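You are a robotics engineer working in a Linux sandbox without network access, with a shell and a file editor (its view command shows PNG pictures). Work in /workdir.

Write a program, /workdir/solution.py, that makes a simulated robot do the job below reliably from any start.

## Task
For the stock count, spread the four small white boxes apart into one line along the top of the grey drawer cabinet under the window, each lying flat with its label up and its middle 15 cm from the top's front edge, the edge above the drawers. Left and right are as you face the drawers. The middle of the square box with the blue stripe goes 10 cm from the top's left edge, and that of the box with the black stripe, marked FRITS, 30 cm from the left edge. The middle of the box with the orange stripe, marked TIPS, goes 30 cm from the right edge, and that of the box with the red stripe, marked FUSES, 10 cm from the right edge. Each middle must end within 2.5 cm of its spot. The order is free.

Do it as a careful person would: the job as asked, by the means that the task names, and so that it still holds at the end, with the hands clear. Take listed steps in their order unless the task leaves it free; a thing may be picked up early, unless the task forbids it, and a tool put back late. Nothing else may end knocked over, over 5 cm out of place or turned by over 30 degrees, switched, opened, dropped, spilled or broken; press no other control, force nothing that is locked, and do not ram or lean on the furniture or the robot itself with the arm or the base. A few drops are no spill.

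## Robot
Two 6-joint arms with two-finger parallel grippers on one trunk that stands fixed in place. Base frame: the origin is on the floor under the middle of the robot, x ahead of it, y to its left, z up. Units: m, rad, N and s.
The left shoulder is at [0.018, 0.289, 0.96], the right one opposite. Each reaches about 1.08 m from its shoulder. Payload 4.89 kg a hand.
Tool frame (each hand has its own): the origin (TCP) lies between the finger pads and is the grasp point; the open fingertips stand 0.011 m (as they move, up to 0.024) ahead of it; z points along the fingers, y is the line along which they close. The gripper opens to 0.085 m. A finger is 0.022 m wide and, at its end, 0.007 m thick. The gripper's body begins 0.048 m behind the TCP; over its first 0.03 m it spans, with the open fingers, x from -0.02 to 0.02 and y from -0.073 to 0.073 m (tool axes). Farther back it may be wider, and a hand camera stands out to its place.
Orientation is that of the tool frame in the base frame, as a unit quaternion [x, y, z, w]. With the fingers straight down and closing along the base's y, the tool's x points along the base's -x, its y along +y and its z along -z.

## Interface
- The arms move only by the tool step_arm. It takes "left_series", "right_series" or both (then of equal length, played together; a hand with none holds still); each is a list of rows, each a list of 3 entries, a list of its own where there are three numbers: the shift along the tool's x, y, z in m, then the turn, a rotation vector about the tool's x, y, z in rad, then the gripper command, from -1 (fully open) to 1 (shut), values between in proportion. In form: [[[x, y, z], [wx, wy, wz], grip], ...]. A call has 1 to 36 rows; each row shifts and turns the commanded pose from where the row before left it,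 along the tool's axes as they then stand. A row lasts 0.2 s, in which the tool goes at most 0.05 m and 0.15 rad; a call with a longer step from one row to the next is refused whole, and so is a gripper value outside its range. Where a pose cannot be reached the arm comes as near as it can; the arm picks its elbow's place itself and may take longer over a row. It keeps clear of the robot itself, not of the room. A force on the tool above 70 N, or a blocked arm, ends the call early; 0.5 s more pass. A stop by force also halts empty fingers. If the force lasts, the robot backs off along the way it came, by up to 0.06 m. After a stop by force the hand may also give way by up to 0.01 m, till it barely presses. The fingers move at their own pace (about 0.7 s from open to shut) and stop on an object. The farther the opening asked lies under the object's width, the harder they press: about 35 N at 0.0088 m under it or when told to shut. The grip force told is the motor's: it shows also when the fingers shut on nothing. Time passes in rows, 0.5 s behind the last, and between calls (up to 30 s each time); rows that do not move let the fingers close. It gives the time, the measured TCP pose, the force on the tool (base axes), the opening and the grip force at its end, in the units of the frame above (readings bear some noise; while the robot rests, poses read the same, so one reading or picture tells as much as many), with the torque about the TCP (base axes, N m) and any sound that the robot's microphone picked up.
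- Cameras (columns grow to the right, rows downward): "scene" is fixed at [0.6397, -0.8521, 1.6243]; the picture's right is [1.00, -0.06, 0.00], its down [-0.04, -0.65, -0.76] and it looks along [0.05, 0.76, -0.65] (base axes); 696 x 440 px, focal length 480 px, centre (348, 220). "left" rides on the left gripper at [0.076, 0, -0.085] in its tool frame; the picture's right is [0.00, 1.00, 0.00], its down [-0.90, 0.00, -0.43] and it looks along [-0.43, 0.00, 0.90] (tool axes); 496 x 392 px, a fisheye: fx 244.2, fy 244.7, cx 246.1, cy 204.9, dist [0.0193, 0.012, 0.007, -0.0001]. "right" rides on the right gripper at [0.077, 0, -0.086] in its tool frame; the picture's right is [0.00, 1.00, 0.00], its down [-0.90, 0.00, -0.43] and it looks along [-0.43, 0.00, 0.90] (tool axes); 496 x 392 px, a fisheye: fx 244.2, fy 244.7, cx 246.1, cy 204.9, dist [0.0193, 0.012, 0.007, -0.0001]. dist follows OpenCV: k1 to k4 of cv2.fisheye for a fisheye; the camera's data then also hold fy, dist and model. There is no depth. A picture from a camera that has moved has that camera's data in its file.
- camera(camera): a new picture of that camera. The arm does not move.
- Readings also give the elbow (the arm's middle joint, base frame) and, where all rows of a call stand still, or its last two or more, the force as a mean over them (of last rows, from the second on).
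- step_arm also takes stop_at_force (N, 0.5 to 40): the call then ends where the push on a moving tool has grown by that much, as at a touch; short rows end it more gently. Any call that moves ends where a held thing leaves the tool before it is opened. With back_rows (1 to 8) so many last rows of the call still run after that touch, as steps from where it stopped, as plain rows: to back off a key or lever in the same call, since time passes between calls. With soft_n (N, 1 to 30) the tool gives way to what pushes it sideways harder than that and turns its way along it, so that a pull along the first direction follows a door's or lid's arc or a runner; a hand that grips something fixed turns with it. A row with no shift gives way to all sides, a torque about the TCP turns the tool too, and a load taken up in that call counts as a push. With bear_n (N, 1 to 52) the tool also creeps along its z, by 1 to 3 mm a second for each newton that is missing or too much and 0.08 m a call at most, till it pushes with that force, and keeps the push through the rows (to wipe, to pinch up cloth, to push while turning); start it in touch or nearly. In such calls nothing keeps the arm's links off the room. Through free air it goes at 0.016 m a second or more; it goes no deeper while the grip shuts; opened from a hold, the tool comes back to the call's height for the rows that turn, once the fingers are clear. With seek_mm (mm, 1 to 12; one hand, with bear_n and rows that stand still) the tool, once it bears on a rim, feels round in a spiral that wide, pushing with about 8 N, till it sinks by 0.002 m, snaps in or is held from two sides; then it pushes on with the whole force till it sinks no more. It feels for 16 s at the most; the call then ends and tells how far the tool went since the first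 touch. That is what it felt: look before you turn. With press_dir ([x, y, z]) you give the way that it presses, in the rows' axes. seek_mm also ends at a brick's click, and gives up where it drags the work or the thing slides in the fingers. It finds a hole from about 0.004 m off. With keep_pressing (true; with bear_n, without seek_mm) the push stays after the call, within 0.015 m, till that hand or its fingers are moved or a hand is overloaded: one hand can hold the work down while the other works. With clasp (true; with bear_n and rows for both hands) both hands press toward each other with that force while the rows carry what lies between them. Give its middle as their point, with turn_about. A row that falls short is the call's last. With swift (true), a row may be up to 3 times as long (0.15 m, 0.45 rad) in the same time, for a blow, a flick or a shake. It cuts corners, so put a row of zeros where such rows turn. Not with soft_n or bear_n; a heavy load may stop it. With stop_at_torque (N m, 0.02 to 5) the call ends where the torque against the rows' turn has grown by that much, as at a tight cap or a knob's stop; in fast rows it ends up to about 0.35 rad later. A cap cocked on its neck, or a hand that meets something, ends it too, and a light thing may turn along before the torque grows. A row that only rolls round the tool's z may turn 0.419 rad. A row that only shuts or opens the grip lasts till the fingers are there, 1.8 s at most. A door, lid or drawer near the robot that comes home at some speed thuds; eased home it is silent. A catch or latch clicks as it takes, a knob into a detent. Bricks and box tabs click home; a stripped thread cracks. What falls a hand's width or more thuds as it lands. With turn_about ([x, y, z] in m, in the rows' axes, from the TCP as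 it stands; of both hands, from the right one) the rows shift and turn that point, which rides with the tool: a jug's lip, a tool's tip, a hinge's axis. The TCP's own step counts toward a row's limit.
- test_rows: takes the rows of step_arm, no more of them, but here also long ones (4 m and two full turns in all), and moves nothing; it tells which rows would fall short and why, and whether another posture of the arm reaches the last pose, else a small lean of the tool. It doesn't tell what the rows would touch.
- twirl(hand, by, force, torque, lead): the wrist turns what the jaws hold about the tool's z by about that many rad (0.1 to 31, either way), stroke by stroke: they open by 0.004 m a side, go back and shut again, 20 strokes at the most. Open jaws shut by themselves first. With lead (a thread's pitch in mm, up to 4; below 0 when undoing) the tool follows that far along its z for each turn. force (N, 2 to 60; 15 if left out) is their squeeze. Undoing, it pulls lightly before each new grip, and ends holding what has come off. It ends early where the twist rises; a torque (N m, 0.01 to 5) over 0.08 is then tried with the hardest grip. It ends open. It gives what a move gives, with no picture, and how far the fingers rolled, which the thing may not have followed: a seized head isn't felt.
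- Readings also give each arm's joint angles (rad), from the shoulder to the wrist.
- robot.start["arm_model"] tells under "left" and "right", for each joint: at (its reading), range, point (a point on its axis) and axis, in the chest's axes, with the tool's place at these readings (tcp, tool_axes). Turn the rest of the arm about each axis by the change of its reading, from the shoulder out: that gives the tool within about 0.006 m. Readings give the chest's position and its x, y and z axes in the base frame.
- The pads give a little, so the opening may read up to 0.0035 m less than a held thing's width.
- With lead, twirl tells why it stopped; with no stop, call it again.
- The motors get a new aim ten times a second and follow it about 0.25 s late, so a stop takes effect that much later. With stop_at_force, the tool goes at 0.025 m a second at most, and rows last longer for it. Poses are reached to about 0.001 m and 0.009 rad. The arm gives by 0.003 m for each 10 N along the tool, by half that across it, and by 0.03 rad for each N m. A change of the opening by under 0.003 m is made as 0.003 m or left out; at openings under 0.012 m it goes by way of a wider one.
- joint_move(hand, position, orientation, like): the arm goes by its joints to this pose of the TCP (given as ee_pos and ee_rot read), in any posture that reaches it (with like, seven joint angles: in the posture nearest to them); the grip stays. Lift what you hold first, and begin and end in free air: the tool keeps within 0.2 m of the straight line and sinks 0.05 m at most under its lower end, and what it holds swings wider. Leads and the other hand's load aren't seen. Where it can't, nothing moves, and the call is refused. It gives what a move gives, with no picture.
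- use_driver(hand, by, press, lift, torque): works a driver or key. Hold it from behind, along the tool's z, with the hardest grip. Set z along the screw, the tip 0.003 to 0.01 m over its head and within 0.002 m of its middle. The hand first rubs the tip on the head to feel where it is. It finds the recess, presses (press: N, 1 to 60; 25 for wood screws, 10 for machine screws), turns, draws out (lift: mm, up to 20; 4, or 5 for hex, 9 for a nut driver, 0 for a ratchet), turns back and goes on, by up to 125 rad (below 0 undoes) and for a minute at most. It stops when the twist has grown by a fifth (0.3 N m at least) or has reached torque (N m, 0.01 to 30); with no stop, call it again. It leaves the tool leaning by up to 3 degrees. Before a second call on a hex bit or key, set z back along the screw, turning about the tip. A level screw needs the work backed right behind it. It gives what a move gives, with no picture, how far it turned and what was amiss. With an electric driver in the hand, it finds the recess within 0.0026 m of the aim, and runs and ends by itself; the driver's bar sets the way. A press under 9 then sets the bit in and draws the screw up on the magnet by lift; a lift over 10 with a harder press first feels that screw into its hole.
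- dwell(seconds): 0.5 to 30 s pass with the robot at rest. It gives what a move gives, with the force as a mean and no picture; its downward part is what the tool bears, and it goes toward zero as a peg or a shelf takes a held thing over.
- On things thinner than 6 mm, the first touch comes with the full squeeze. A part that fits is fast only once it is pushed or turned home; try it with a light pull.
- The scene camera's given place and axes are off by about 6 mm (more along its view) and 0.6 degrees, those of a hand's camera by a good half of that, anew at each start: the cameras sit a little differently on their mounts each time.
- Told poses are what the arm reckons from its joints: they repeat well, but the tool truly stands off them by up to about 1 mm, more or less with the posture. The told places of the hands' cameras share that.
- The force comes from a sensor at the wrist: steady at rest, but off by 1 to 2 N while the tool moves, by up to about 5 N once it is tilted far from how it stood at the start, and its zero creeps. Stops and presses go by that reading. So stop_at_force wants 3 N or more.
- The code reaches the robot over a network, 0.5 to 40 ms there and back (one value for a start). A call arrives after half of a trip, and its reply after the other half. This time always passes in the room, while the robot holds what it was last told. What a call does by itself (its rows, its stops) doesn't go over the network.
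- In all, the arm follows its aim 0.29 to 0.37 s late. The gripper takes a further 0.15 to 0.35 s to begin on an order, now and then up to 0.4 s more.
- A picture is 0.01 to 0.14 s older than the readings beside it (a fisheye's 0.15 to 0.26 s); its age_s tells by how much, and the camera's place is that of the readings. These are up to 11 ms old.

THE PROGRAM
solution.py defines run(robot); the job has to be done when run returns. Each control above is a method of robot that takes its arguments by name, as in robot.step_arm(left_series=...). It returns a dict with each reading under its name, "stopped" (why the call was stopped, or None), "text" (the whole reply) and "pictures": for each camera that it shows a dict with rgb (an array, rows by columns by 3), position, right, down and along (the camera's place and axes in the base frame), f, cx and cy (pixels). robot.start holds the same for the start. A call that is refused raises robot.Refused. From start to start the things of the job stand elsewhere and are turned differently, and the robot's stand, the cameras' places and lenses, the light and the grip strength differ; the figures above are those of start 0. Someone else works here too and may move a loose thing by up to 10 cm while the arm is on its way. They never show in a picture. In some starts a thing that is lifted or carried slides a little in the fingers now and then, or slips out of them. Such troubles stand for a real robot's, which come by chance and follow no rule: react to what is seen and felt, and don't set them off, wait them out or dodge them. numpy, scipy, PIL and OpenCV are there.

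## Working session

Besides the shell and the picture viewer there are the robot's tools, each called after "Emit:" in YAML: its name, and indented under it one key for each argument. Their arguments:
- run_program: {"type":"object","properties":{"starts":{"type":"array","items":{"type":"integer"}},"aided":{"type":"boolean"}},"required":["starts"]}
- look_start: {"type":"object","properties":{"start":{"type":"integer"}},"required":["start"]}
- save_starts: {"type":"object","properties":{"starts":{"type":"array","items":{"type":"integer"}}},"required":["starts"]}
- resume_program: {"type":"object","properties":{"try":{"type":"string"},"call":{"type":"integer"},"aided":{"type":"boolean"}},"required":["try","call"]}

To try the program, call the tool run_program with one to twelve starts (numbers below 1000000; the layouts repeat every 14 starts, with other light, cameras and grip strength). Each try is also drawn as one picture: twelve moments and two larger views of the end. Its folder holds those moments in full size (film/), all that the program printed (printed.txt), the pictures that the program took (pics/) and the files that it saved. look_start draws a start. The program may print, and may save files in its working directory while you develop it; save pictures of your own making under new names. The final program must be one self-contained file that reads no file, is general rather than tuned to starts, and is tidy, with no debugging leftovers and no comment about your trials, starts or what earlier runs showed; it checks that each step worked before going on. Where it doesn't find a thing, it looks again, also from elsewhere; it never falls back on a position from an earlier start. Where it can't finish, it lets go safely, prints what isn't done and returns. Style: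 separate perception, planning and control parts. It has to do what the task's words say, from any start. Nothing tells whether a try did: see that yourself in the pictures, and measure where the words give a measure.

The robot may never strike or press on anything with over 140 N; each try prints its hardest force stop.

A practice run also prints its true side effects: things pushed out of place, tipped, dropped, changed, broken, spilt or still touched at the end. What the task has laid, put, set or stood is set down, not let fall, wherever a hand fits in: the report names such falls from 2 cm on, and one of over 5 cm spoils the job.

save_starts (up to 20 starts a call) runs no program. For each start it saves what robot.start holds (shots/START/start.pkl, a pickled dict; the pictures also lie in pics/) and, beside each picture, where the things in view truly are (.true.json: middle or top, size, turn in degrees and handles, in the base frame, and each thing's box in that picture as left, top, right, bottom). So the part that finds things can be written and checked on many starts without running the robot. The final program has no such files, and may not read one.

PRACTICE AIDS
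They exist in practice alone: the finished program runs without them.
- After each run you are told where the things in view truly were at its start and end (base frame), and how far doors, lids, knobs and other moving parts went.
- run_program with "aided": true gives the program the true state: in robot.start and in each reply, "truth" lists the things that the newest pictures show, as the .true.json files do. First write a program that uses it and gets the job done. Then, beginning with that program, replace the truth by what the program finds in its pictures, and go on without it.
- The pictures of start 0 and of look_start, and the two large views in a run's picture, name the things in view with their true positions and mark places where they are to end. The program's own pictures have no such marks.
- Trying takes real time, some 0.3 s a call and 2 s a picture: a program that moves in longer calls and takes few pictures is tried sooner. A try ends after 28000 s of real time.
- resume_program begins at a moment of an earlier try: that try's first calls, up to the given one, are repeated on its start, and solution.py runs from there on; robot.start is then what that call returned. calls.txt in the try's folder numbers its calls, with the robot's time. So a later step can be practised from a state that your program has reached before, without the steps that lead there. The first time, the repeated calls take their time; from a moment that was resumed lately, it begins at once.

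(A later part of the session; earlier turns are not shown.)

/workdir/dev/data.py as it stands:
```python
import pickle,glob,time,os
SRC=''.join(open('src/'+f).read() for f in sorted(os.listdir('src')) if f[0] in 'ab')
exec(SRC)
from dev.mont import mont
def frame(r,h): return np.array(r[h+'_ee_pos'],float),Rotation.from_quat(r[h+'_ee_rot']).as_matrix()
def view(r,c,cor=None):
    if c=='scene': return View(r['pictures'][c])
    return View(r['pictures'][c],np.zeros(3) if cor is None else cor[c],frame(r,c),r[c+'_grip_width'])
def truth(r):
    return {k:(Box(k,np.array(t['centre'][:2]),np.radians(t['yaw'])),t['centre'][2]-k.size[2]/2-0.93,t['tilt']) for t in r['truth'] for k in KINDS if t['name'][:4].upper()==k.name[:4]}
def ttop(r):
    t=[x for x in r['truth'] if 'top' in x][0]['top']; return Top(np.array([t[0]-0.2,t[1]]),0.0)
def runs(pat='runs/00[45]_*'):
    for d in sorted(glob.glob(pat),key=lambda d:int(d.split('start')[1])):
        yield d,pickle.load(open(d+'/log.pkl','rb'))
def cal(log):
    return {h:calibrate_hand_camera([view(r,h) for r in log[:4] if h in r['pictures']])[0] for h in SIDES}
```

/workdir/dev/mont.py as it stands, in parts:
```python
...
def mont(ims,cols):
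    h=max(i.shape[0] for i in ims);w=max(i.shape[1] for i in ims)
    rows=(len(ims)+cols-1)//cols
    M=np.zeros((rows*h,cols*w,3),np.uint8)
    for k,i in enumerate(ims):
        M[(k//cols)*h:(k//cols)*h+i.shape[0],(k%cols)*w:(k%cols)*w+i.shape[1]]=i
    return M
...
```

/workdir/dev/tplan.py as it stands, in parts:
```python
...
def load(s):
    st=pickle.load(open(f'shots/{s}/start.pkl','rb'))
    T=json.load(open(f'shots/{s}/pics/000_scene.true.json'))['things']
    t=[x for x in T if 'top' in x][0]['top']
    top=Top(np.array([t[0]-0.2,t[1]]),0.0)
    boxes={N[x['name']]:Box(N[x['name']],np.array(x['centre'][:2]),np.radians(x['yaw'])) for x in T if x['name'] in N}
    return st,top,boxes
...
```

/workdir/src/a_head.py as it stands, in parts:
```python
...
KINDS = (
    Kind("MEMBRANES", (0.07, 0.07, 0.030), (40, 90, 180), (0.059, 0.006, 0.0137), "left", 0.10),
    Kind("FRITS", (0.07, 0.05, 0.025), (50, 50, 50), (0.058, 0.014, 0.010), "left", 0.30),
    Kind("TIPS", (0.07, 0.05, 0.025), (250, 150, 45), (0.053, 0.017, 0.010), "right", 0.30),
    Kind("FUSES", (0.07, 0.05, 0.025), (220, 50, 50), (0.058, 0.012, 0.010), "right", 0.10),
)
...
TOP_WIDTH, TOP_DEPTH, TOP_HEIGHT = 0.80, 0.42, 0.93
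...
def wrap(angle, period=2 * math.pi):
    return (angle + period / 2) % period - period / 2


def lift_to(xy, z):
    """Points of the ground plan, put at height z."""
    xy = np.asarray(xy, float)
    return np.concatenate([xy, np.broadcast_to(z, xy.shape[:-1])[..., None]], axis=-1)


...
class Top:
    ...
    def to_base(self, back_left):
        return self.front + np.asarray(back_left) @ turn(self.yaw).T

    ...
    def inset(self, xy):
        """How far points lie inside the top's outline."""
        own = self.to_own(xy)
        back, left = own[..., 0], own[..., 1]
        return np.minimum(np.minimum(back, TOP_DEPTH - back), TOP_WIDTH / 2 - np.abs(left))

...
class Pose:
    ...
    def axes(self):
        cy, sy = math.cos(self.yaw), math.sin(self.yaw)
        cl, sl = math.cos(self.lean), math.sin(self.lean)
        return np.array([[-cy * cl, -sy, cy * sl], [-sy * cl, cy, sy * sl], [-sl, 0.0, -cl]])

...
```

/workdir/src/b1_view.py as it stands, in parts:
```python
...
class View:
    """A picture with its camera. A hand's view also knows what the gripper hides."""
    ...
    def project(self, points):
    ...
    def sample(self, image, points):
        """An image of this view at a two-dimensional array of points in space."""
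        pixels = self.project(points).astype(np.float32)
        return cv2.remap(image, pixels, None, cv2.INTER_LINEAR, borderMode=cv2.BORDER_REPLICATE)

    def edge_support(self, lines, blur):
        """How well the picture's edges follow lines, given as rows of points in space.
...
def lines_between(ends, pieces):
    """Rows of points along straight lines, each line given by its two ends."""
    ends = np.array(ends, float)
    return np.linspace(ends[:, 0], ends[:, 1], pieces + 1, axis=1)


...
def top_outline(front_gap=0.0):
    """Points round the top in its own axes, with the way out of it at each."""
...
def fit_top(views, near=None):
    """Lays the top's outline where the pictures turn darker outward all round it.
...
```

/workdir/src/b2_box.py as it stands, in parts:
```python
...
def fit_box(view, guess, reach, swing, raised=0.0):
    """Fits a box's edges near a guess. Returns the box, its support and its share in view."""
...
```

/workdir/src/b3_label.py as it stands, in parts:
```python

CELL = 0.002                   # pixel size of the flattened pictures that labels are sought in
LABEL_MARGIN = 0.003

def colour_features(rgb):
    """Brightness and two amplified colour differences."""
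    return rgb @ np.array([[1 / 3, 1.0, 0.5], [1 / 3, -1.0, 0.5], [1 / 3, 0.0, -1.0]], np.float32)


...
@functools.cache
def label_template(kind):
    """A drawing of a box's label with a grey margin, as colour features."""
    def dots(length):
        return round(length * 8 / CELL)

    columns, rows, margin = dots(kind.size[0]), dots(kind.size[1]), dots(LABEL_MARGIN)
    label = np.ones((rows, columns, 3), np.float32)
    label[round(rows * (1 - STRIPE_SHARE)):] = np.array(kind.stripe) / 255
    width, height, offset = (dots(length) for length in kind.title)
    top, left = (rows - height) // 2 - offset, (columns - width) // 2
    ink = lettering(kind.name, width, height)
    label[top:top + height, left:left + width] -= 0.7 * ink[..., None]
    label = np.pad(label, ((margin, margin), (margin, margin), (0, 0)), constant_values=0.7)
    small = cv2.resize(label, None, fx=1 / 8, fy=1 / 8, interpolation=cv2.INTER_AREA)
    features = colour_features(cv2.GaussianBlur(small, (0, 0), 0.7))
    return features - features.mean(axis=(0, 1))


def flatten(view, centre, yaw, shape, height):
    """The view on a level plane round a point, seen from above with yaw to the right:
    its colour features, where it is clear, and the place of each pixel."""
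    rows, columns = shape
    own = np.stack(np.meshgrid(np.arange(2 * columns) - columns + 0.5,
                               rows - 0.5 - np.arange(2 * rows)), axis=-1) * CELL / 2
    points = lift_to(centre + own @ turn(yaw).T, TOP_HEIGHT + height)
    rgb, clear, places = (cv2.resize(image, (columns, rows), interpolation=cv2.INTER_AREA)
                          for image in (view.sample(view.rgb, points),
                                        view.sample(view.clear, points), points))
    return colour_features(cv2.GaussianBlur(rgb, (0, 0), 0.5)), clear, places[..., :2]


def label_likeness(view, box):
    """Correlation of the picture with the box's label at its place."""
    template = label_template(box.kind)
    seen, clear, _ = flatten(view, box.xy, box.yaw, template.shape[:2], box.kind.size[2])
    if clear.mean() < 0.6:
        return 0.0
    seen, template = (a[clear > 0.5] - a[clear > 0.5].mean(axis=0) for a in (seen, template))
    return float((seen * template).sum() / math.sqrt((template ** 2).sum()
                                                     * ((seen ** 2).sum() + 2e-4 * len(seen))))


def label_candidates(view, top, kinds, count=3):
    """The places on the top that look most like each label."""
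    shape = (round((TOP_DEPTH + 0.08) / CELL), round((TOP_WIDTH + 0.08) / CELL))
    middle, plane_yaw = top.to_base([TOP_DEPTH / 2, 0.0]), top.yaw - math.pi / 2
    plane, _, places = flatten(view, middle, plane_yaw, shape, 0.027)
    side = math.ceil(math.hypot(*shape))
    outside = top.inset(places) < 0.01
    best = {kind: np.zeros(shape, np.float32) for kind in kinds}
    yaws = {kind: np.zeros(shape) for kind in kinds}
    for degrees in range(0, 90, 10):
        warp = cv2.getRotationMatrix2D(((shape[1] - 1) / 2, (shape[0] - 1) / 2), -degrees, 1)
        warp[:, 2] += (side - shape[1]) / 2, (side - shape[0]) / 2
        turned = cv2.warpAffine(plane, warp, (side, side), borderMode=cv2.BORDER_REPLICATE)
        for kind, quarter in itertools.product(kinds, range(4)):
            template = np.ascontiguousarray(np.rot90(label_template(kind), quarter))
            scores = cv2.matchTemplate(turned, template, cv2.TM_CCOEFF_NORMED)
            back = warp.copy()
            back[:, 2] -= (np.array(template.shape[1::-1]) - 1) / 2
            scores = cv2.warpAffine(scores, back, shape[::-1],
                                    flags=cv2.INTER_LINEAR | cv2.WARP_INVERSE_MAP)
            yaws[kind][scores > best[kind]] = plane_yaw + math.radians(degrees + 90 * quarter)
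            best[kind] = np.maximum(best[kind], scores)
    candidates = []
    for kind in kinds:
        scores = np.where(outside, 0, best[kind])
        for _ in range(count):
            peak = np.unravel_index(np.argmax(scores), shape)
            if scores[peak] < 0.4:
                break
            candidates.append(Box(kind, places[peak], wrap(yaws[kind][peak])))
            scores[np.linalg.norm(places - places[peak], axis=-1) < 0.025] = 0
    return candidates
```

```bash
cd /workdir && cat dev/mont.py dev/t4.py; ls runs/005_start1 runs/005_start1/pics | head -50; cat runs/005_start1/out.txt
```

```text
import pickle,sys,numpy as np,cv2
def mont(ims,cols):
    h=max(i.shape[0] for i in ims);w=max(i.shape[1] for i in ims)
    rows=(len(ims)+cols-1)//cols
    M=np.zeros((rows*h,cols*w,3),np.uint8)
    for k,i in enumerate(ims):
        M[(k//cols)*h:(k//cols)*h+i.shape[0],(k%cols)*w:(k%cols)*w+i.shape[1]]=i
    return M
if __name__=='__main__':
  for g in range(3):
    ims=[]
    for s in range(g*6,g*6+6):
        d=pickle.load(open(f'shots/{s}/start.pkl','rb'))
        im=d['pictures']['scene']['rgb'][:,:,::-1].copy()
        cv2.putText(im,str(s),(10,30),0,1,(0,255,0),2)
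        ims.append(im)
    cv2.imwrite(f'dev/m{g}.png',mont(ims,2))
from dev.data import *
def draw(v,im,lines,col,o,S):
    for l in v.project(lines):
        cv2.polylines(im,[np.rint(((l-o+0.5)*S-0.5)*16).astype(np.int32)],False,col,1,cv2.LINE_AA,4)
def blines(b,dz=0):
    own=box_lines(b.kind); return lift_to(b.xy+own[...,:2]@turn(b.yaw).T,0.93+dz+own[...,2])
if __name__=='__main__':
  ims=[]
  for s,i in [(0,5),(2,33),(3,17),(4,21)]:
    d,log=next(runs(f'runs/00[45]_start{s}'));cor=cal(log);r=log[i];c=list(r['pictures'])[0];v=view(r,c,cor)
    o=np.array([126,160]);S=3
    im=cv2.resize((255*v.rgb[160:330,126:366,::-1]**0.6).astype(np.uint8),None,fx=S,fy=S,interpolation=cv2.INTER_CUBIC)
    for k,(b,dz,t) in truth(r).items(): draw(v,im,blines(b),(0,0,255),o,S)
    g=r[c+'_grip_width'];tip=fingertip_reach(g);half=.011;ends=[]
    for s in (-1,1):
        inner,outer=s*g/2,s*(g/2+.007)
        ends += [((half, inner, tip), (half, outer, tip)),((half, inner, tip), (-half, inner, tip)),((-half, inner, tip), (-half, inner, tip - 0.025)),((half, outer, tip), (half, outer, tip - 0.008))]
    draw(v,im,v.tool[0]+lines_between(ends,4)@v.tool[1].T,(0,255,0),o,S)
    print(g,v.tool[1].T@(v.picture['position']-v.tool[0]),view(log[0],c).tool[1].T@(log[0]['pictures'][c]['position']-view(log[0],c).tool[0]))
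    ims.append(im)
  cv2.imwrite('dev/a.png',mont(ims,2))
runs/005_start1:
calls.txt
film
film.png
log.pkl
out.txt
pics
printed.txt
solution.py

runs/005_start1/pics:
000_left.json
000_left.png
000_right.json
000_right.png
000_scene.json
000_scene.png
001_scene.json
001_scene.png
003_left.json
003_left.png
004_right.json
004_right.png
008_right.json
008_right.png
012_right.json
012_right.png
017_right.json
017_right.png
023_right.json
023_right.png
027_left.json
027_left.png
030_left.json
030_left.png
036_left.json
036_left.png
042_left.json
042_left.png
046_right.json
046_right.png
049_right.json
049_right.png
054_right.json
054_right.png
060_right.json
060_right.png
063_right.json
063_right.png
066_right.json
move FUSES Grasp(side='right', quarter=3, lean=0.3490658503988659, shift=0.0) 1.7259169221510338
grip 0.07 34.6 [1.4, 1.0, 1.5]
carried None 0.07
in hand [ 0.002 -0.001] (0.981, 0) 0.0
down stopped in row 11 (right hand): the force on the tool changed by as much as was asked; the commanded pose now lies on the row's line, as far along as the tool got [0.0002 0.0002 0.0009] [0.7, 1.0, 1.3]
placed [0.    0.001] (0.942, 0)
move MEMBRANES Grasp(side='left', quarter=2, lean=0.3490658503988659, shift=0.0) 1.380165473196936
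grip 0.0683 38.0 [-1.2, -1.9, 3.0]
carried None 0.0683
in hand [ 0.001 -0.   ] (0.982, 0) 0.0
down stopped in row 12 (left hand): the force on the tool changed by as much as was asked; the commanded pose now lies on the row's line, as far along as the tool got [ 0.0003 -0.0001  0.0009] [-1.2, -0.7, 1.8]
placed [ 0.001 -0.   ] (0.945, 0)
move FRITS Grasp(side='right', quarter=2, lean=0.20943951023931956, shift=0.0) 1.0795675324935887
grip 0.049 39.0 [1.1, 0.7, 2.6]
carried None 0.049
in hand [0. 0.] (0.981, 0) 0.0
down None [ 0.0001 -0.0001  0.001 ] [1.1, 0.6, 3.4]
placed [0.001 0.   ] (0.942, 0)
move TIPS Grasp(side='right', quarter=2, lean=0.0, shift=0.0) 1.085030817942673
grip 0.0479 35.2 [0.9, 0.8, 3.1]
carried None 0.0479
in hand [0.    0.001] (0.983, 0) 0.0
down None [0.0011 0.     0.0002] [-0.5, 0.0, 3.6]
placed [0.002 0.   ] (0.942, 0)
move FRITS Grasp(side='right', quarter=2, lean=0.20943951023931956, shift=0.0) 1.1272103254831607
grip 0.049 31.7 [1.0, 1.0, 1.8]
carried None 0.049
in hand [0.    0.001] (0.983, 1) 0.0
down None [ 0.0003 -0.0001 -0.0001] [0.6, 1.3, 2.6]
placed [ 0. -0.] (0.942, 0)
```

```bash
cd /workdir && cat > dev/t8.py <<'EOF'
from dev.data import *
ims=[]
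for d,log in list(runs())[:4]:
    for r in log[1:4]:
        c=list(r['pictures'])[0]
        im=r['pictures'][c]['rgb']
        ims.append(cv2.resize(im,(round(im.shape[1]*330/im.shape[0]),330)))
rows=[np.hstack(ims[i:i+3]) for i in range(0,12,3)]
cv2.imwrite('dev/a.png',np.vstack(rows)[...,::-1])
EOF
python -m dev.t8
```

```text
(no output)
```

View /workdir/dev/a.png

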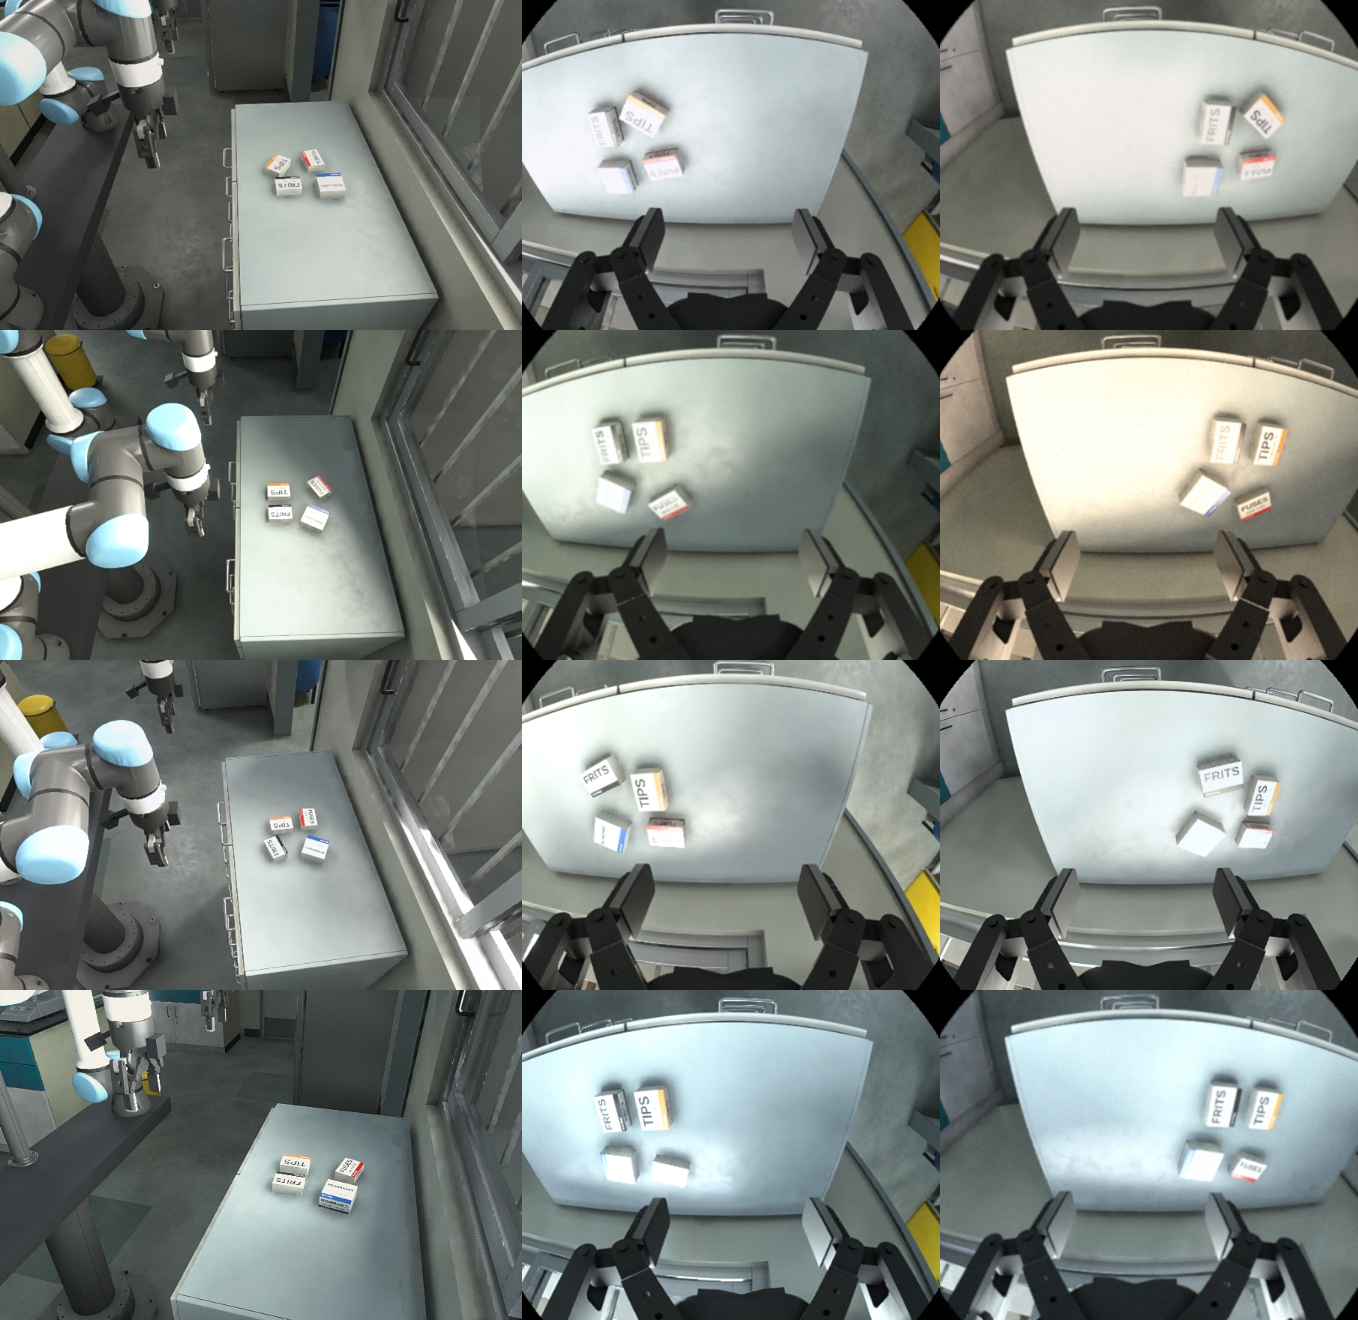

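Emit:
save_starts:
  starts: [20,21,22,23,24,25,26,27,28,29,30,31,32,33,34,35,36,37,38,39]

```text
shots/20: start.pkl, pics/000_scene.true.json, pics/000_right.true.json, pics/000_left.true.json
shots/21: start.pkl, pics/000_scene.true.json, pics/000_right.true.json, pics/000_left.true.json
shots/22: start.pkl, pics/000_scene.true.json, pics/000_right.true.json, pics/000_left.true.json
shots/23: start.pkl, pics/000_scene.true.json, pics/000_right.true.json, pics/000_left.true.json
shots/24: start.pkl, pics/000_scene.true.json, pics/000_right.true.json, pics/000_left.true.json
shots/25: start.pkl, pics/000_scene.true.json, pics/000_right.true.json, pics/000_left.true.json
shots/26: start.pkl, pics/000_scene.true.json, pics/000_right.true.json, pics/000_left.true.json
shots/27: start.pkl, pics/000_scene.true.json, pics/000_right.true.json, pics/000_left.true.json
shots/28: start.pkl, pics/000_scene.true.json, pics/000_right.true.json, pics/000_left.true.json
shots/29: start.pkl, pics/000_scene.true.json, pics/000_right.true.json, pics/000_left.true.json
shots/30: start.pkl, pics/000_scene.true.json, pics/000_right.true.json, pics/000_left.true.json
shots/31: start.pkl, pics/000_scene.true.json, pics/000_right.true.json, pics/000_left.true.json
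shots/32: start.pkl, pics/000_scene.true.json, pics/000_right.true.json, pics/000_left.true.json
shots/33: start.pkl, pics/000_scene.true.json, pics/000_right.true.json, pics/000_left.true.json
shots/34: start.pkl, pics/000_scene.true.json, pics/000_right.true.json, pics/000_left.true.json
shots/35: start.pkl, pics/000_scene.true.json, pics/000_right.true.json, pics/000_left.true.json
shots/36: start.pkl, pics/000_scene.true.json, pics/000_right.true.json, pics/000_left.true.json
shots/37: start.pkl, pics/000_scene.true.json, pics/000_right.true.json, pics/000_left.true.json
shots/38: start.pkl, pics/000_scene.true.json, pics/000_right.true.json, pics/000_left.true.json
shots/39: start.pkl, pics/000_scene.true.json, pics/000_right.true.json, pics/000_left.true.json
```

Emit:
save_starts:
  starts: [40,41,42,43,44,45,46,47,48,49,50,51,52,53,54,55,56,57,58,59]

```text
shots/40: start.pkl, pics/000_scene.true.json, pics/000_right.true.json, pics/000_left.true.json
shots/41: start.pkl, pics/000_scene.true.json, pics/000_right.true.json, pics/000_left.true.json
shots/42: start.pkl, pics/000_scene.true.json, pics/000_right.true.json, pics/000_left.true.json
shots/43: start.pkl, pics/000_scene.true.json, pics/000_right.true.json, pics/000_left.true.json
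shots/44: start.pkl, pics/000_scene.true.json, pics/000_right.true.json, pics/000_left.true.json
shots/45: start.pkl, pics/000_scene.true.json, pics/000_right.true.json, pics/000_left.true.json
shots/46: start.pkl, pics/000_scene.true.json, pics/000_right.true.json, pics/000_left.true.json
shots/47: start.pkl, pics/000_scene.true.json, pics/000_right.true.json, pics/000_left.true.json
shots/48: start.pkl, pics/000_scene.true.json, pics/000_right.true.json, pics/000_left.true.json
shots/49: start.pkl, pics/000_scene.true.json, pics/000_right.true.json, pics/000_left.true.json
shots/50: start.pkl, pics/000_scene.true.json, pics/000_right.true.json, pics/000_left.true.json
shots/51: start.pkl, pics/000_scene.true.json, pics/000_right.true.json, pics/000_left.true.json
shots/52: start.pkl, pics/000_scene.true.json, pics/000_right.true.json, pics/000_left.true.json
shots/53: start.pkl, pics/000_scene.true.json, pics/000_right.true.json, pics/000_left.true.json
shots/54: start.pkl, pics/000_scene.true.json, pics/000_right.true.json, pics/000_left.true.json
shots/55: start.pkl, pics/000_scene.true.json, pics/000_right.true.json, pics/000_left.true.json
shots/56: start.pkl, pics/000_scene.true.json, pics/000_right.true.json, pics/000_left.true.json
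shots/57: start.pkl, pics/000_scene.true.json, pics/000_right.true.json, pics/000_left.true.json
shots/58: start.pkl, pics/000_scene.true.json, pics/000_right.true.json, pics/000_left.true.json
shots/59: start.pkl, pics/000_scene.true.json, pics/000_right.true.json, pics/000_left.true.json
```

```bash
cd /workdir && cat shots/20/pics/000_scene.true.json | head -c 1500; echo; cat >> dev/data.py <<'EOF'
def shots(ns=range(60)):
    import json
    for n in ns:
        r=pickle.load(open(f'shots/{n}/start.pkl','rb'))
        t=json.load(open(f'shots/{n}/pics/000_scene.true.json'))
        r['truth']=t if isinstance(t,list) else t['things']
        yield n,r
EOF
cat > dev/t9.py <<'EOF'
from dev.data import *
np.set_printoptions(precision=3,suppress=True,linewidth=200)
for n,r in shots():
    if n%14<3:
        p=r['pictures']['scene'];print(n,n%14,np.array(p['position']),np.array(p['along']),round(p['f']),ttop(r).front,[b[0].xy for b in truth(r).values()][:2])
EOF
python -m dev.t9
```

```text
{"time_s": 0.0, "things": [{"name": "membrane box", "centre": [0.859, -0.145, 0.945], "size": [0.07, 0.07, 0.03], "yaw": 173.0, "tilt": 0, "foot_top_z": [0.93, 0.96], "box": [303, 169, 346, 210]}, {"name": "archive cabinet top", "top": [0.816, -0.1, 0.93], "size": [0.74, 0.34], "yaw": -90.0}, {"name": "fuses box", "centre": [0.876, -0.051, 0.942], "size": [0.07, 0.05, 0.025], "yaw": -16.0, "tilt": 0, "foot_top_z": [0.93, 0.955], "box": [277, 198, 314, 235]}, {"name": "frits box", "centre": [0.756, -0.156, 0.942], "size": [0.07, 0.05, 0.025], "yaw": 180.0, "tilt": 0, "foot_top_z": [0.93, 0.955], "box": [347, 189, 385, 223]}, {"name": "tips box", "centre": [0.762, -0.059, 0.942], "size": [0.07, 0.05, 0.025], "yaw": 37.0, "tilt": 0, "foot_top_z": [0.93, 0.955], "box": [324, 222, 358, 250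]}, {"name": "archive jul drawer", "centre": [0.722, -0.297, 0.829], "handles": [[0.572, -0.297, 0.841]], "moves": "slides", "axis": [-1.0, 0.0, 0.0], "now": 0.0, "shut_open": [0.0, 0.3], "box": [409, 143, 485, 286]}]}
0 0 [ 0.64  -0.852  1.624] [ 0.045  0.756 -0.653] 480 [ 0.616 -0.1  ] [array([ 0.871, -0.165]), array([ 0.841, -0.054])]
1 1 [ 0.655 -0.546  1.821] [ 0.021  0.546 -0.838] 438 [0.616 0.   ] [array([ 0.843, -0.062]), array([0.87 , 0.051])]
2 2 [ 0.672 -0.644  1.794] [ 0.075  0.587 -0.806] 445 [ 0.666 -0.05 ] [array([ 0.915, -0.116]), array([0.918, 0.004])]
14 0 [0.667 0.491 1.806] [ 0.05  -0.593 -0.804] 467 [ 0.616 -0.1  ] [array([ 0.871, -0.165]), array([ 0.841, -0.054])]
15 1 [0.762 0.71  1.669] [-0.061 -0.703 -0.708] 449 [0.616 0.   ] [array([ 0.843, -0.062]), array([0.87 , 0.051])]
16 2 [ 1.044 -0.844  2.062] [-0.245  0.586 -0.772] 604 [ 0.666 -0.05 ] [array([ 0.915, -0.116]), array([0.918, 0.004])]
28 0 [ 0.467 -0.831  1.591] [ 0.246  0.74  -0.626] 483 [ 0.616 -0.1  ] [array([ 0.871, -0.165]), array([ 0.841, -0.054])]
29 1 [ 0.955 -0.498  1.831] [-0.277  0.495 -0.824] 535 [0.616 0.   ] [array([ 0.843, -0.062]), array([0.87 , 0.051])]
30 2 [ 0.907 -0.617  1.814] [-0.163  0.574 -0.803] 460 [ 0.666 -0.05 ] [array([ 0.915, -0.116]), array([0.918, 0.004])]
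42 0 [ 0.992 -0.793  2.121] [-0.218  0.523 -0.824] 604 [ 0.616 -0.1  ] [array([ 0.871, -0.165]), array([ 0.841, -0.054])]
43 1 [0.727 0.717 1.66 ] [-0.004 -0.722 -0.692] 464 [0.616 0.   ] [array([ 0.843, -0.062]), array([0.87 , 0.051])]
44 2 [ 0.987 -0.741  1.676] [-0.264  0.683 -0.681] 524 [ 0.666 -0.05 ] [array([ 0.915, -0.116]), array([0.918, 0.004])]
56 0 [ 0.968 -0.658  1.806] [-0.265  0.569 -0.778] 497 [ 0.616 -0.1  ] [array([ 0.871, -0.165]), array([ 0.841, -0.054])]
57 1 [ 0.826 -0.774  1.6  ] [-0.166  0.769 -0.617] 515 [0.616 0.   ] [array([ 0.843, -0.062]), array([0.87 , 0.051])]
58 2 [0.72  0.668 1.657] [ 0.065 -0.732 -0.678] 490 [ 0.666 -0.05 ] [array([ 0.915, -0.116]), array([0.918, 0.004])]
```

```bash
cd /workdir && python - <<'EOF'
s=open('src/b3_label.py').read()
s=s.replace("CELL = 0.002                   # pixel size of the flattened pictures that labels are sought in\n",
"COARSE, FINE = 0.003, 0.0015   # pixel sizes of the flattened pictures that labels are sought in\n")
s=s.replace("def label_template(kind):","def label_template(kind, cell):")
s=s.replace("""        return round(length * 8 / CELL)

    columns, rows, margin = dots(kind.size[0]), dots(kind.size[1]), dots(LABEL_MARGIN)
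""","""        return round(length / 0.00025)

    columns, rows, margin = dots(kind.size[0]), dots(kind.size[1]), dots(LABEL_MARGIN)
""")
s=s.replace("""    small = cv2.resize(label, None, fx=1 / 8, fy=1 / 8, interpolation=cv2.INTER_AREA)
    features = colour_features(cv2.GaussianBlur(small, (0, 0), 0.7))
""","""    label = cv2.GaussianBlur(label, (0, 0), dots(0.0014))
    small = cv2.resize(label, None, fx=1 / dots(cell), fy=1 / dots(cell), interpolation=cv2.INTER_AREA)
    features = colour_features(small)
""")
s=s.replace("def flatten(view, centre, yaw, shape, height):","def flatten(view, centre, yaw, shape, cell, height):")
s=s.replace("axis=-1) * CELL / 2","axis=-1) * cell / 2")
s=s.replace("return colour_features(cv2.GaussianBlur(rgb, (0, 0), 0.5)), clear","return colour_features(cv2.GaussianBlur(rgb, (0, 0), 0.001 / cell)), clear")
s=s.replace("""    template = label_template(box.kind)
    seen, clear, _ = flatten(view, box.xy, box.yaw, template.shape[:2], box.kind.size[2])""","""    template = label_template(box.kind, FINE)
    seen, clear, _ = flatten(view, box.xy, box.yaw, template.shape[:2], FINE, box.kind.size[2])""")
s=s.replace("shape = (round((TOP_DEPTH + 0.08) / CELL), round((TOP_WIDTH + 0.08) / CELL))","shape = (round((TOP_DEPTH + 0.06) / COARSE), round((TOP_WIDTH + 0.06) / COARSE))")
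s=s.replace("plane, _, places = flatten(view, middle, plane_yaw, shape, 0.027)","plane, clear, places = flatten(view, middle, plane_yaw, shape, COARSE, 0.027)")
s=s.replace("outside = top.inset(places) < 0.01","outside = (top.inset(places) < 0.015) | (cv2.blur(clear, (21, 21)) < 0.8)")
s=s.replace("range(0, 90, 10)","range(0, 90, 15)")
s=s.replace("np.rot90(label_template(kind), quarter)","np.rot90(label_template(kind, COARSE), quarter)")
open('src/b3_label.py','w').write(s)
EOF
cat > dev/t7.py <<'EOF'
from dev.data import *
np.set_printoptions(precision=1,suppress=True,linewidth=200)
cv2.setNumThreads(1)
def job(a):
    n,r=a;T=ttop(r);tr={k:x[0] for k,x in truth(r).items()}
    v=view(r,'scene');ap,con=fit_top([v],T)
    mid=[0.2,0]
    v=View(v.picture,v.axes@np.append(T.to_base(mid)-ap.to_base(mid),0))
    out=[]
    t=time.time();C=label_candidates(v,T,KINDS);t=time.time()-t
    for b in C:
        f,s,iv=fit_box(v,b,0.006,0.16)
        tb=tr[b.kind];ok=np.linalg.norm(f.xy-tb.xy)<0.022 and abs(wrap(f.yaw-tb.yaw))<0.15
        out.append((n,'scene',b.kind.name,ok,label_likeness(v,b),label_likeness(v,f),s,iv,*(f.xy-tb.xy)*1000,np.degrees(wrap(f.yaw-tb.yaw)),t,max(label_likeness(v,replace(f,kind=k)) for k in KINDS if k!=b.kind)))
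    return out
from multiprocessing import Pool
A=sum(Pool(2).map(job,list(shots())),[])
pickle.dump(A,open('dev/t7.pkl','wb'))
print('time',np.mean([a[11] for a in A]))
G=np.array([a[4:] for a in A if a[3]]);B=np.array([a[4:] for a in A if not a[3] and a[5]>a[12]])
print(len(G),'of',240,'bad',len(B))
for n,X in (('good',G),('bad',B)):
    print(n,'like',100*np.percentile(X[:,1],[0,5,20,50,90,100]),'sup',100*np.percentile(X[:,2],[0,5,20,50,90,100]),'sum',100*np.percentile(X[:,2]+X[:,1],[0,5,20,50,90,100]),'margin',100*np.percentile(X[:,1]-X[:,8],[0,5,20,50,90,100]))
print('err',np.median(G[:,4:7],0),np.percentile(abs(G[:,4:7]),[50,90,100],0).ravel())
have={(a[0],a[2]) for a in A if a[3]}
print('missing',[(n,k.name) for n in range(60) for k in KINDS if (n,k.name) not in have])
k=0
for a in A:
    if ((not a[3] and a[5]+a[6]>1.1 and a[5]>a[12]) or (a[3] and (a[5]+a[6]<1.1 or a[5]<a[12]))) and k<25: k+=1;print(a[:4],100*np.array(a[4:8]),np.array(a[8:11]),round(a[12],2))
EOF
time python -m dev.t7
```

```text
time 1.9228487253189086
257 of 240 bad 264
good like [47.1 71.8 84.1 89.4 92.9 95.7] sup [27.8 33.7 43.  47.2 52.7 59.6] sum [ 86.4 106.5 129.3 135.9 143.5 151. ] margin [-1.8  8.6 14.  20.5 69.3 88.8]
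bad like [11.5 48.3 58.2 65.8 77.2 83.3] sup [ 4.2 11.  15.2 19.6 29.5 36.1] sum [ 36.1  63.2  77.   84.5  99.5 112.6] margin [ 0.1  4.6  8.7 15.7 54.  78.2]
err [ 0.3 -0.   0.1] [ 1.5  3.6  0.5  7.5  9.6  1.4 14.5 18.8  2.6]
missing [(9, 'FRITS'), (20, 'FRITS'), (23, 'FRITS'), (27, 'FRITS'), (37, 'FRITS'), (41, 'FRITS'), (47, 'MEMBRANES'), (51, 'FRITS'), (55, 'FRITS')]
(4, 'scene', 'FRITS', np.False_) [ 72.6  78.7  31.6 100. ] [120.3 -12.2 163.3] 0.6
(6, 'scene', 'TIPS', np.True_) [ 52.3  64.9  32.9 100. ] [ 8.1 -0.8 -1.2] 0.58
(9, 'scene', 'TIPS', np.True_) [ 51.8  59.5  41.5 100. ] [-10.3   3.4   1.3] 0.58
(10, 'scene', 'TIPS', np.True_) [ 47.7  59.2  39.9 100. ] [-9.1 -9.2  0.1] 0.57
(12, 'scene', 'TIPS', np.True_) [ 57.6  64.   40.6 100. ] [-12.1  -2.4  -1.2] 0.63
(18, 'scene', 'TIPS', np.True_) [ 38.4  56.1  37.9 100. ] [-12.9  -3.6   2.3] 0.53
(20, 'scene', 'FUSES', np.True_) [ 58.3  66.5  33.2 100. ] [14.5  0.4 -0.4] 0.58
(21, 'scene', 'FRITS', np.False_) [ 79.2  81.3  30.5 100. ] [177.3 273.8 -21.1] 0.43
(21, 'scene', 'FRITS', np.False_) [ 77.3  83.3  29.4 100. ] [190.9 149.8 -20.6] 0.46
(23, 'scene', 'FUSES', np.True_) [ 62.1  72.3  34.9 100. ] [-12.5  -7.4  -0.6] 0.6
(24, 'scene', 'MEMBRANES', np.True_) [57.5 76.3 30.7 98.3] [ -5.7 -11.4  -0.2] 0.41
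(24, 'scene', 'TIPS', np.True_) [ 39.6  47.1  39.3 100. ] [-10.7  -3.2  -1.5] 0.44
(28, 'scene', 'FUSES', np.True_) [ 49.6  81.1  27.8 100. ] [ 9.3 -9.6  0.6] 0.69
(32, 'scene', 'MEMBRANES', np.True_) [ 52.6  74.7  34.9 100. ] [12.5  0.6  1.1] 0.45
(33, 'scene', 'FUSES', np.False_) [ 55.7  80.7  30.3 100. ] [   1.3   45.6 -180. ] 0.69
(34, 'scene', 'TIPS', np.True_) [ 54.5  62.6  31.7 100. ] [12.3 13.6 -2.3] 0.63
(34, 'scene', 'FUSES', np.True_) [ 46.8  71.9  32.7 100. ] [13.5  2.8  0.7] 0.59
(37, 'scene', 'TIPS', np.True_) [ 43.9  61.1  37.1 100. ] [-9.3 -6.6  1.2] 0.61
(38, 'scene', 'MEMBRANES', np.True_) [63.1 76.2 28.2 97.1] [10.5 13.2  0.2] 0.16
(43, 'scene', 'TIPS', np.True_) [ 39.2  60.7  43.8 100. ] [-9.7 -7.6 -0.3] 0.62
(48, 'scene', 'FUSES', np.True_) [ 50.9  75.8  33.9 100. ] [9.5 5.8 0.4] 0.63
(55, 'scene', 'FUSES', np.True_) [ 62.5  69.3  34.4 100. ] [-2.5 18.8 -0.8] 0.56
real	1m16.156s
user	2m18.132s
sys	0m0.916s
```

```bash
cd /workdir && python - <<'EOF'
s=open('src/b3_label.py').read()
s=s.replace("""        for kind, quarter in itertools.product(kinds, range(4)):
            template = np.ascontiguousarray(np.rot90(label_template(kind, COARSE), quarter))
""","""        for kind, quarter in itertools.product(kinds, range(4)):
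            template = label_template(kind, COARSE)
            template = template - template.mean(axis=1, keepdims=True) * np.float32([0.7, 0, 0])
            template = np.ascontiguousarray(np.rot90(template, quarter))
""")
s=s.replace("scores[peak] < 0.4","scores[peak] < 0.3")
open('src/b3_label.py','w').write(s)
s=open('dev/t7.py').read()
s=s.replace("G=np.array([a[4:] for a in A if a[3]]);","""best={}
for a in A:
    if a[3] and ((a[0],a[2]) not in best or a[5]+a[6]>best[a[0],a[2]][5]+best[a[0],a[2]][6]): best[a[0],a[2]]=a
A=[a for a in A if not a[3]]+list(best.values())
G=np.array([a[4:] for a in A if a[3]]);""")
open('dev/t7.py','w').write(s)
EOF
time python -m dev.t7
```

```text
time 1.9052123268445333
238 of 240 bad 265
good like [54.5 81.1 86.4 89.8 93.1 95.7] sup [31.9 40.4 44.3 47.9 53.  59.6] sum [107.  124.9 132.2 136.7 143.9 151. ] margin [ 7.9 10.5 14.9 25.5 67.3 88.8]
bad like [ 9.3 30.5 44.2 61.3 77.2 83.7] sup [ 0.3 14.7 19.9 24.2 33.3 43.5] sum [ 13.8  52.1  71.6  85.5 105.8 121.2] margin [ 0.1  4.2  8.2 14.  35.4 63.4]
err [0.5 0.  0.1] [ 1.5  3.4  0.5  4.9  9.4  1.4  8.5 18.2  2.6]
missing [(1, 'FUSES'), (5, 'FUSES')]
(1, 'scene', 'FRITS', np.False_) [72.4 80.5 37.  84.4] [ 97.7 -38.4 152.5] 0.6
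(4, 'scene', 'FRITS', np.False_) [ 72.6  78.7  31.6 100. ] [120.3 -12.2 163.3] 0.6
(5, 'scene', 'FRITS', np.False_) [ 66.   72.3  38.1 100. ] [146.5  40.2 -23.3] 0.43
(6, 'scene', 'FRITS', np.False_) [72.  80.1 30.9 99.6] [102.1 -18.8 173.1] 0.61
(12, 'scene', 'FRITS', np.False_) [ 75.8  77.8  43.5 100. ] [149.5 -21.2 -88.8] 0.46
(16, 'scene', 'FRITS', np.False_) [79.  82.1 31.9 92.6] [ 110.7  -29.2 -135.5] 0.61
(21, 'scene', 'FRITS', np.False_) [ 79.4  81.4  30.6 100. ] [177.3 274.8 -21.4] 0.43
(21, 'scene', 'FRITS', np.False_) [ 77.3  83.3  29.4 100. ] [190.9 149.8 -20.6] 0.46
(25, 'scene', 'FRITS', np.False_) [ 77.6  77.6  40.4 100. ] [128.1   9.4 -14.2] 0.54
(29, 'scene', 'FRITS', np.False_) [ 73.8  75.6  40.6 100. ] [ 94.5 -36.2 152.4] 0.6
(30, 'scene', 'FRITS', np.False_) [72.6 77.5 38.3 88.5] [ 110.9  -34.6 -133.8] 0.55
(33, 'scene', 'FUSES', np.False_) [ 55.7  80.7  30.3 100. ] [   1.3   45.6 -180. ] 0.69
(35, 'scene', 'FRITS', np.False_) [ 65.8  76.6  34.4 100. ] [136.7 -15.4 -93.6] 0.59
(39, 'scene', 'FRITS', np.False_) [ 72.9  77.2  41.7 100. ] [125.9   2.6 -12.7] 0.54
(40, 'scene', 'FRITS', np.False_) [ 70.6  76.9  40.9 100. ] [149.5  -8.6 -88.6] 0.46
(42, 'scene', 'FRITS', np.False_) [ 69.4  77.   33.5 100. ] [ 115.3  -29.  -177.6] 0.54
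(44, 'scene', 'FRITS', np.False_) [ 68.7  72.6  40.2 100. ] [ 108.5  -34.2 -135.7] 0.54
(53, 'scene', 'FRITS', np.False_) [ 69.7  79.3  31.9 100. ] [123.9 -15.  -13.4] 0.59
(54, 'scene', 'FRITS', np.False_) [ 69.9  75.6  40.9 100. ] [150.9 -16.  -89.4] 0.44
(55, 'scene', 'FRITS', np.False_) [ 74.   75.9  38.1 100. ] [  96.3   -9.8 -158.6] 0.56
(47, 'scene', 'MEMBRANES', np.True_) [ 36.   54.5  52.5 100. ] [ 2.3  1.2 -1.1] 0.27
real	1m14.759s
user	2m16.368s
sys	0m0.746s
```

```bash
cd /workdir && cat > dev/t8.py <<'EOF'
from dev.data import *
from dev.t4 import draw,blines
np.set_printoptions(precision=1,suppress=True,linewidth=200)
A=pickle.load(open('dev/t7.pkl','rb'))
for a in A:
    if a[0] in (1,5) and a[2]=='FUSES': print(a[:4],100*np.array(a[4:8]),np.array(a[8:11]))
E={}
for a in A:
    if a[3] and a[5]+a[6]>1.2: E.setdefault(a[0],[]).append(a[8:10])
W=sorted(E,key=lambda n:-np.linalg.norm(np.median(E[n],0)))[:4]
print([(n,np.median(E[n],0)) for n in W])
ims=[]
for n,r in shots([1,5]+W):
    T=ttop(r);v=view(r,'scene');ap,con=fit_top([v],T)
    im=r['pictures']['scene']['rgb'][...,::-1].copy()
    p=top_outline()[0]
    for q in v.project(lift_to(ap.to_base(p),0.93)): cv2.circle(im,tuple(np.rint(q).astype(int)),0,(0,0,255),-1)
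    ims.append(im)
cv2.imwrite('dev/a.png',mont(ims,2))
EOF
python -m dev.t8
```

```text
(1, 'scene', 'FUSES', np.False_) [ 76.5  79.1  51.2 100. ] [-130.3  -10.4   58.6]
(1, 'scene', 'FUSES', np.False_) [ 50.9  51.6  32.  100. ] [-126.1   30.2 -121.7]
(1, 'scene', 'FUSES', np.False_) [ 41.7  50.5  26.2 100. ] [-138.3   30.6 -121.6]
(5, 'scene', 'FUSES', np.False_) [ 52.   68.2  29.2 100. ] [   3.5   51.  -178.4]
(5, 'scene', 'FUSES', np.False_) [ 47.6  57.3  31.1 100. ] [-87.1  41.2 166.1]
(5, 'scene', 'FUSES', np.False_) [ 62.   75.7  50.4 100. ] [-94.7   1.  -12.9]
[(41, array([  5. , -16.1])), (2, array([  6.7, -12. ])), (5, array([ 0.9, 13. ])), (57, array([ 2.3, 10.7]))]
```

View /workdir/dev/a.png

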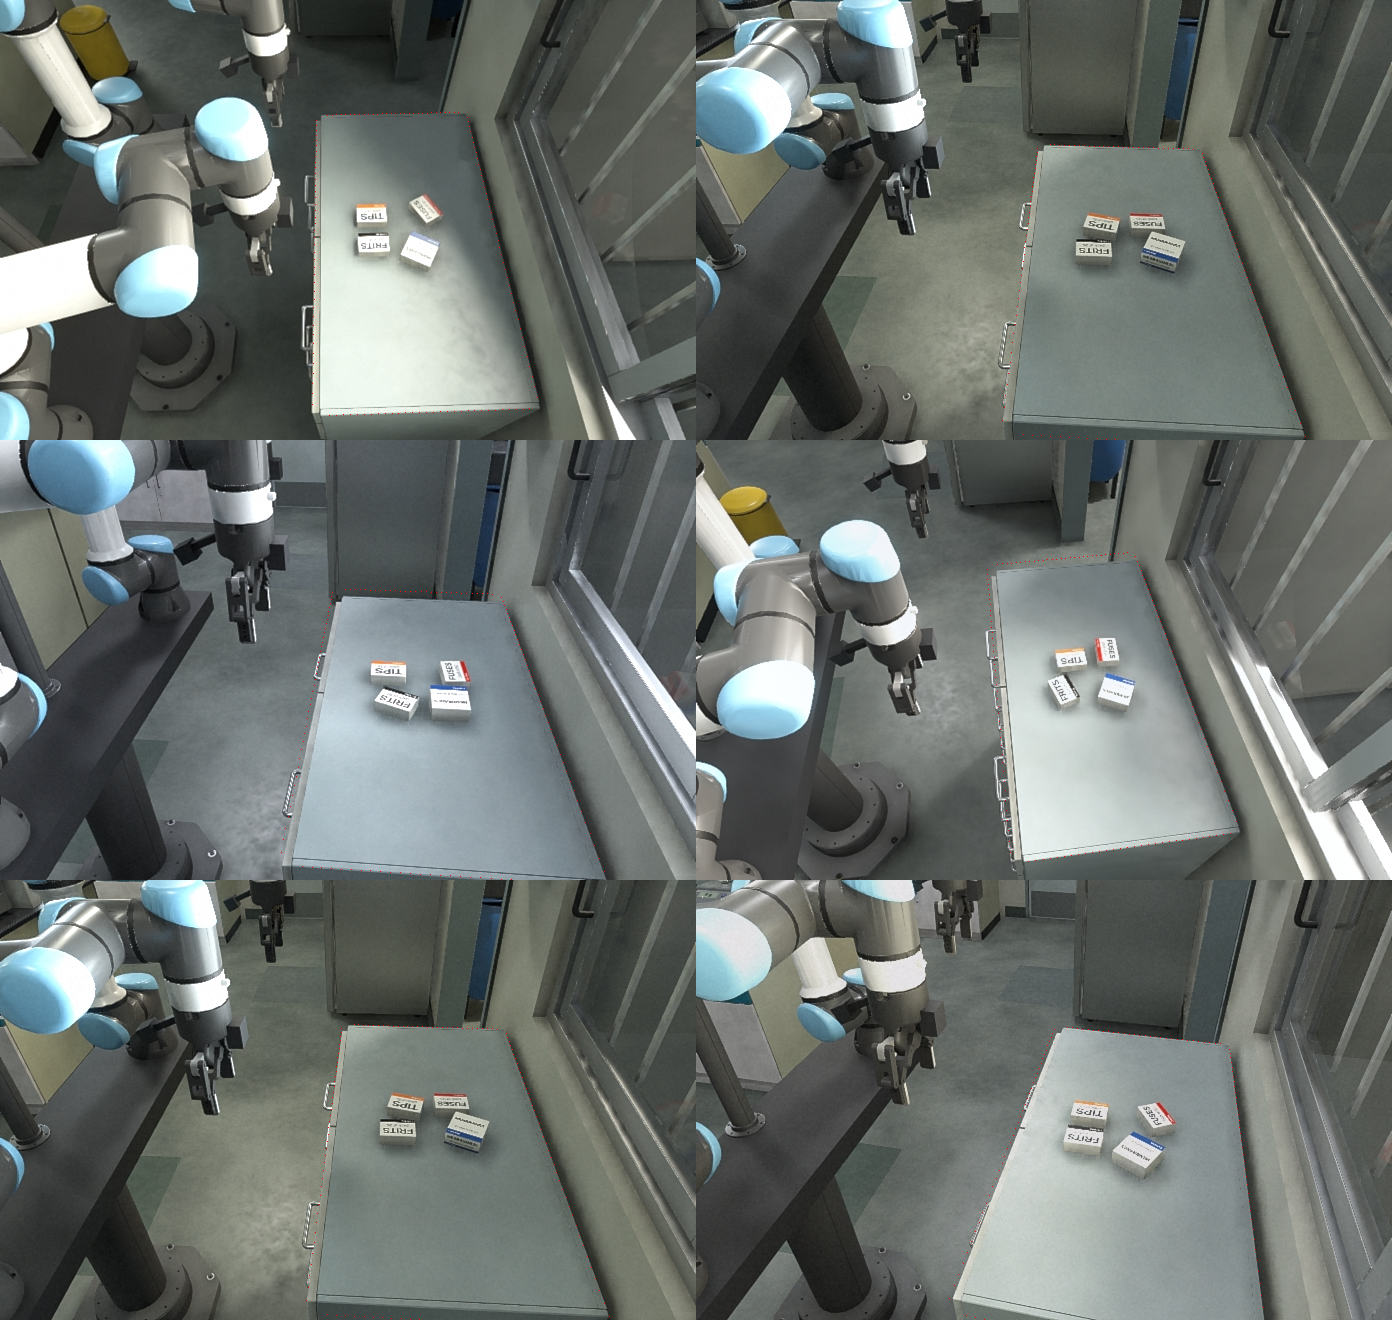

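```bash
cd /workdir && cat > dev/t8.py <<'EOF'
from dev.data import *
np.set_printoptions(precision=2,suppress=True,linewidth=220)
P={k:[] for k in ('front','back','left','right')};ims=[]
off=np.arange(-0.03,0.0301,0.002)
for d,log in runs():
    cor=cal(log);T=ttop(log[0])
    for r in log[2:4]:
        c=list(r['pictures'])[0];v=view(r,c,cor);s=1 if c=='left' else -1
        for name,ends in (('front',lambda o:((o,s*0.02),(o,s*0.36))),('back',lambda o:((0.42+o,s*0.02),(0.42+o,s*0.36))),(c,lambda o:((0.02,s*(0.4+o)),(0.38,s*(0.4+o))))):
            L=lift_to(T.to_base(lines_between([ends(o) for o in off],30)),0.93)
            P[name].append(v.edge_support(L,0.6)[0].mean(axis=1))
    if len(ims)<4:
        g=np.stack(np.meshgrid(np.arange(0.45,0.2,-0.0007),np.arange(0.2,-0.05,-0.0007))[::-1],-1)
        v=view(log[2],'left',cor)
        ims.append((255*v.sample(v.rgb,lift_to(T.to_base(g),0.93))[...,::-1]).astype(np.uint8))
print(off*1000)
for k in P: print(k,np.mean(P[k],0),'\n   peak',[int(1000*off[np.argmax(p)]) for p in P[k]])
cv2.imwrite('dev/a.png',mont(ims,4))
EOF
python -m dev.t8
```

```text
[-30. -28. -26. -24. -22. -20. -18. -16. -14. -12. -10.  -8.  -6.  -4.  -2.   0.   2.   4.   6.   8.  10.  12.  14.  16.  18.  20.  22.  24.  26.  28.  30.]
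front [0.08 0.05 0.08 0.08 0.08 0.15 0.43 0.55 0.29 0.33 0.58 0.58 0.54 0.49 0.56 0.44 0.12 0.01 0.   0.   0.   0.   0.   0.   0.   0.   0.   0.   0.   0.   0.  ] 
   peak [-9, -15, -5, -5, -9, 0, -7, -9, -1, -7, 0, 0, -1, -3, 0, -5, -9, -1, -15, -9, -17, -15, -15, -9, -3, -17, -15, -1]
back [0.37 0.41 0.43 0.43 0.41 0.36 0.31 0.26 0.24 0.26 0.33 0.43 0.53 0.59 0.57 0.48 0.36 0.28 0.27 0.33 0.41 0.49 0.54 0.58 0.62 0.65 0.66 0.65 0.62 0.58 0.54] 
   peak [20, 0, 12, -3, -3, 24, 30, -5, -7, 22, 0, -1, -3, -11, 0, -3, -7, -3, -1, -3, 18, 0, 22, 24, -1, -5, -1, 22]
left [0.   0.   0.01 0.01 0.01 0.03 0.07 0.14 0.16 0.17 0.19 0.2  0.27 0.36 0.4  0.34 0.2  0.09 0.03 0.02 0.02 0.02 0.02 0.02 0.02 0.02 0.02 0.02 0.02 0.02 0.02] 
   peak [-1, 0, -1, 2, -3, 0, -1, -5, -3, 0, -3, -1, -9, -1]
right [0.   0.   0.   0.   0.01 0.01 0.03 0.06 0.07 0.05 0.04 0.06 0.15 0.32 0.51 0.6  0.48 0.25 0.08 0.02 0.01 0.02 0.02 0.02 0.02 0.02 0.03 0.04 0.05 0.06 0.08] 
   peak [0, 0, 2, -1, -3, -3, 0, 0, 0, 0, 2, -1, 0, 2]
```

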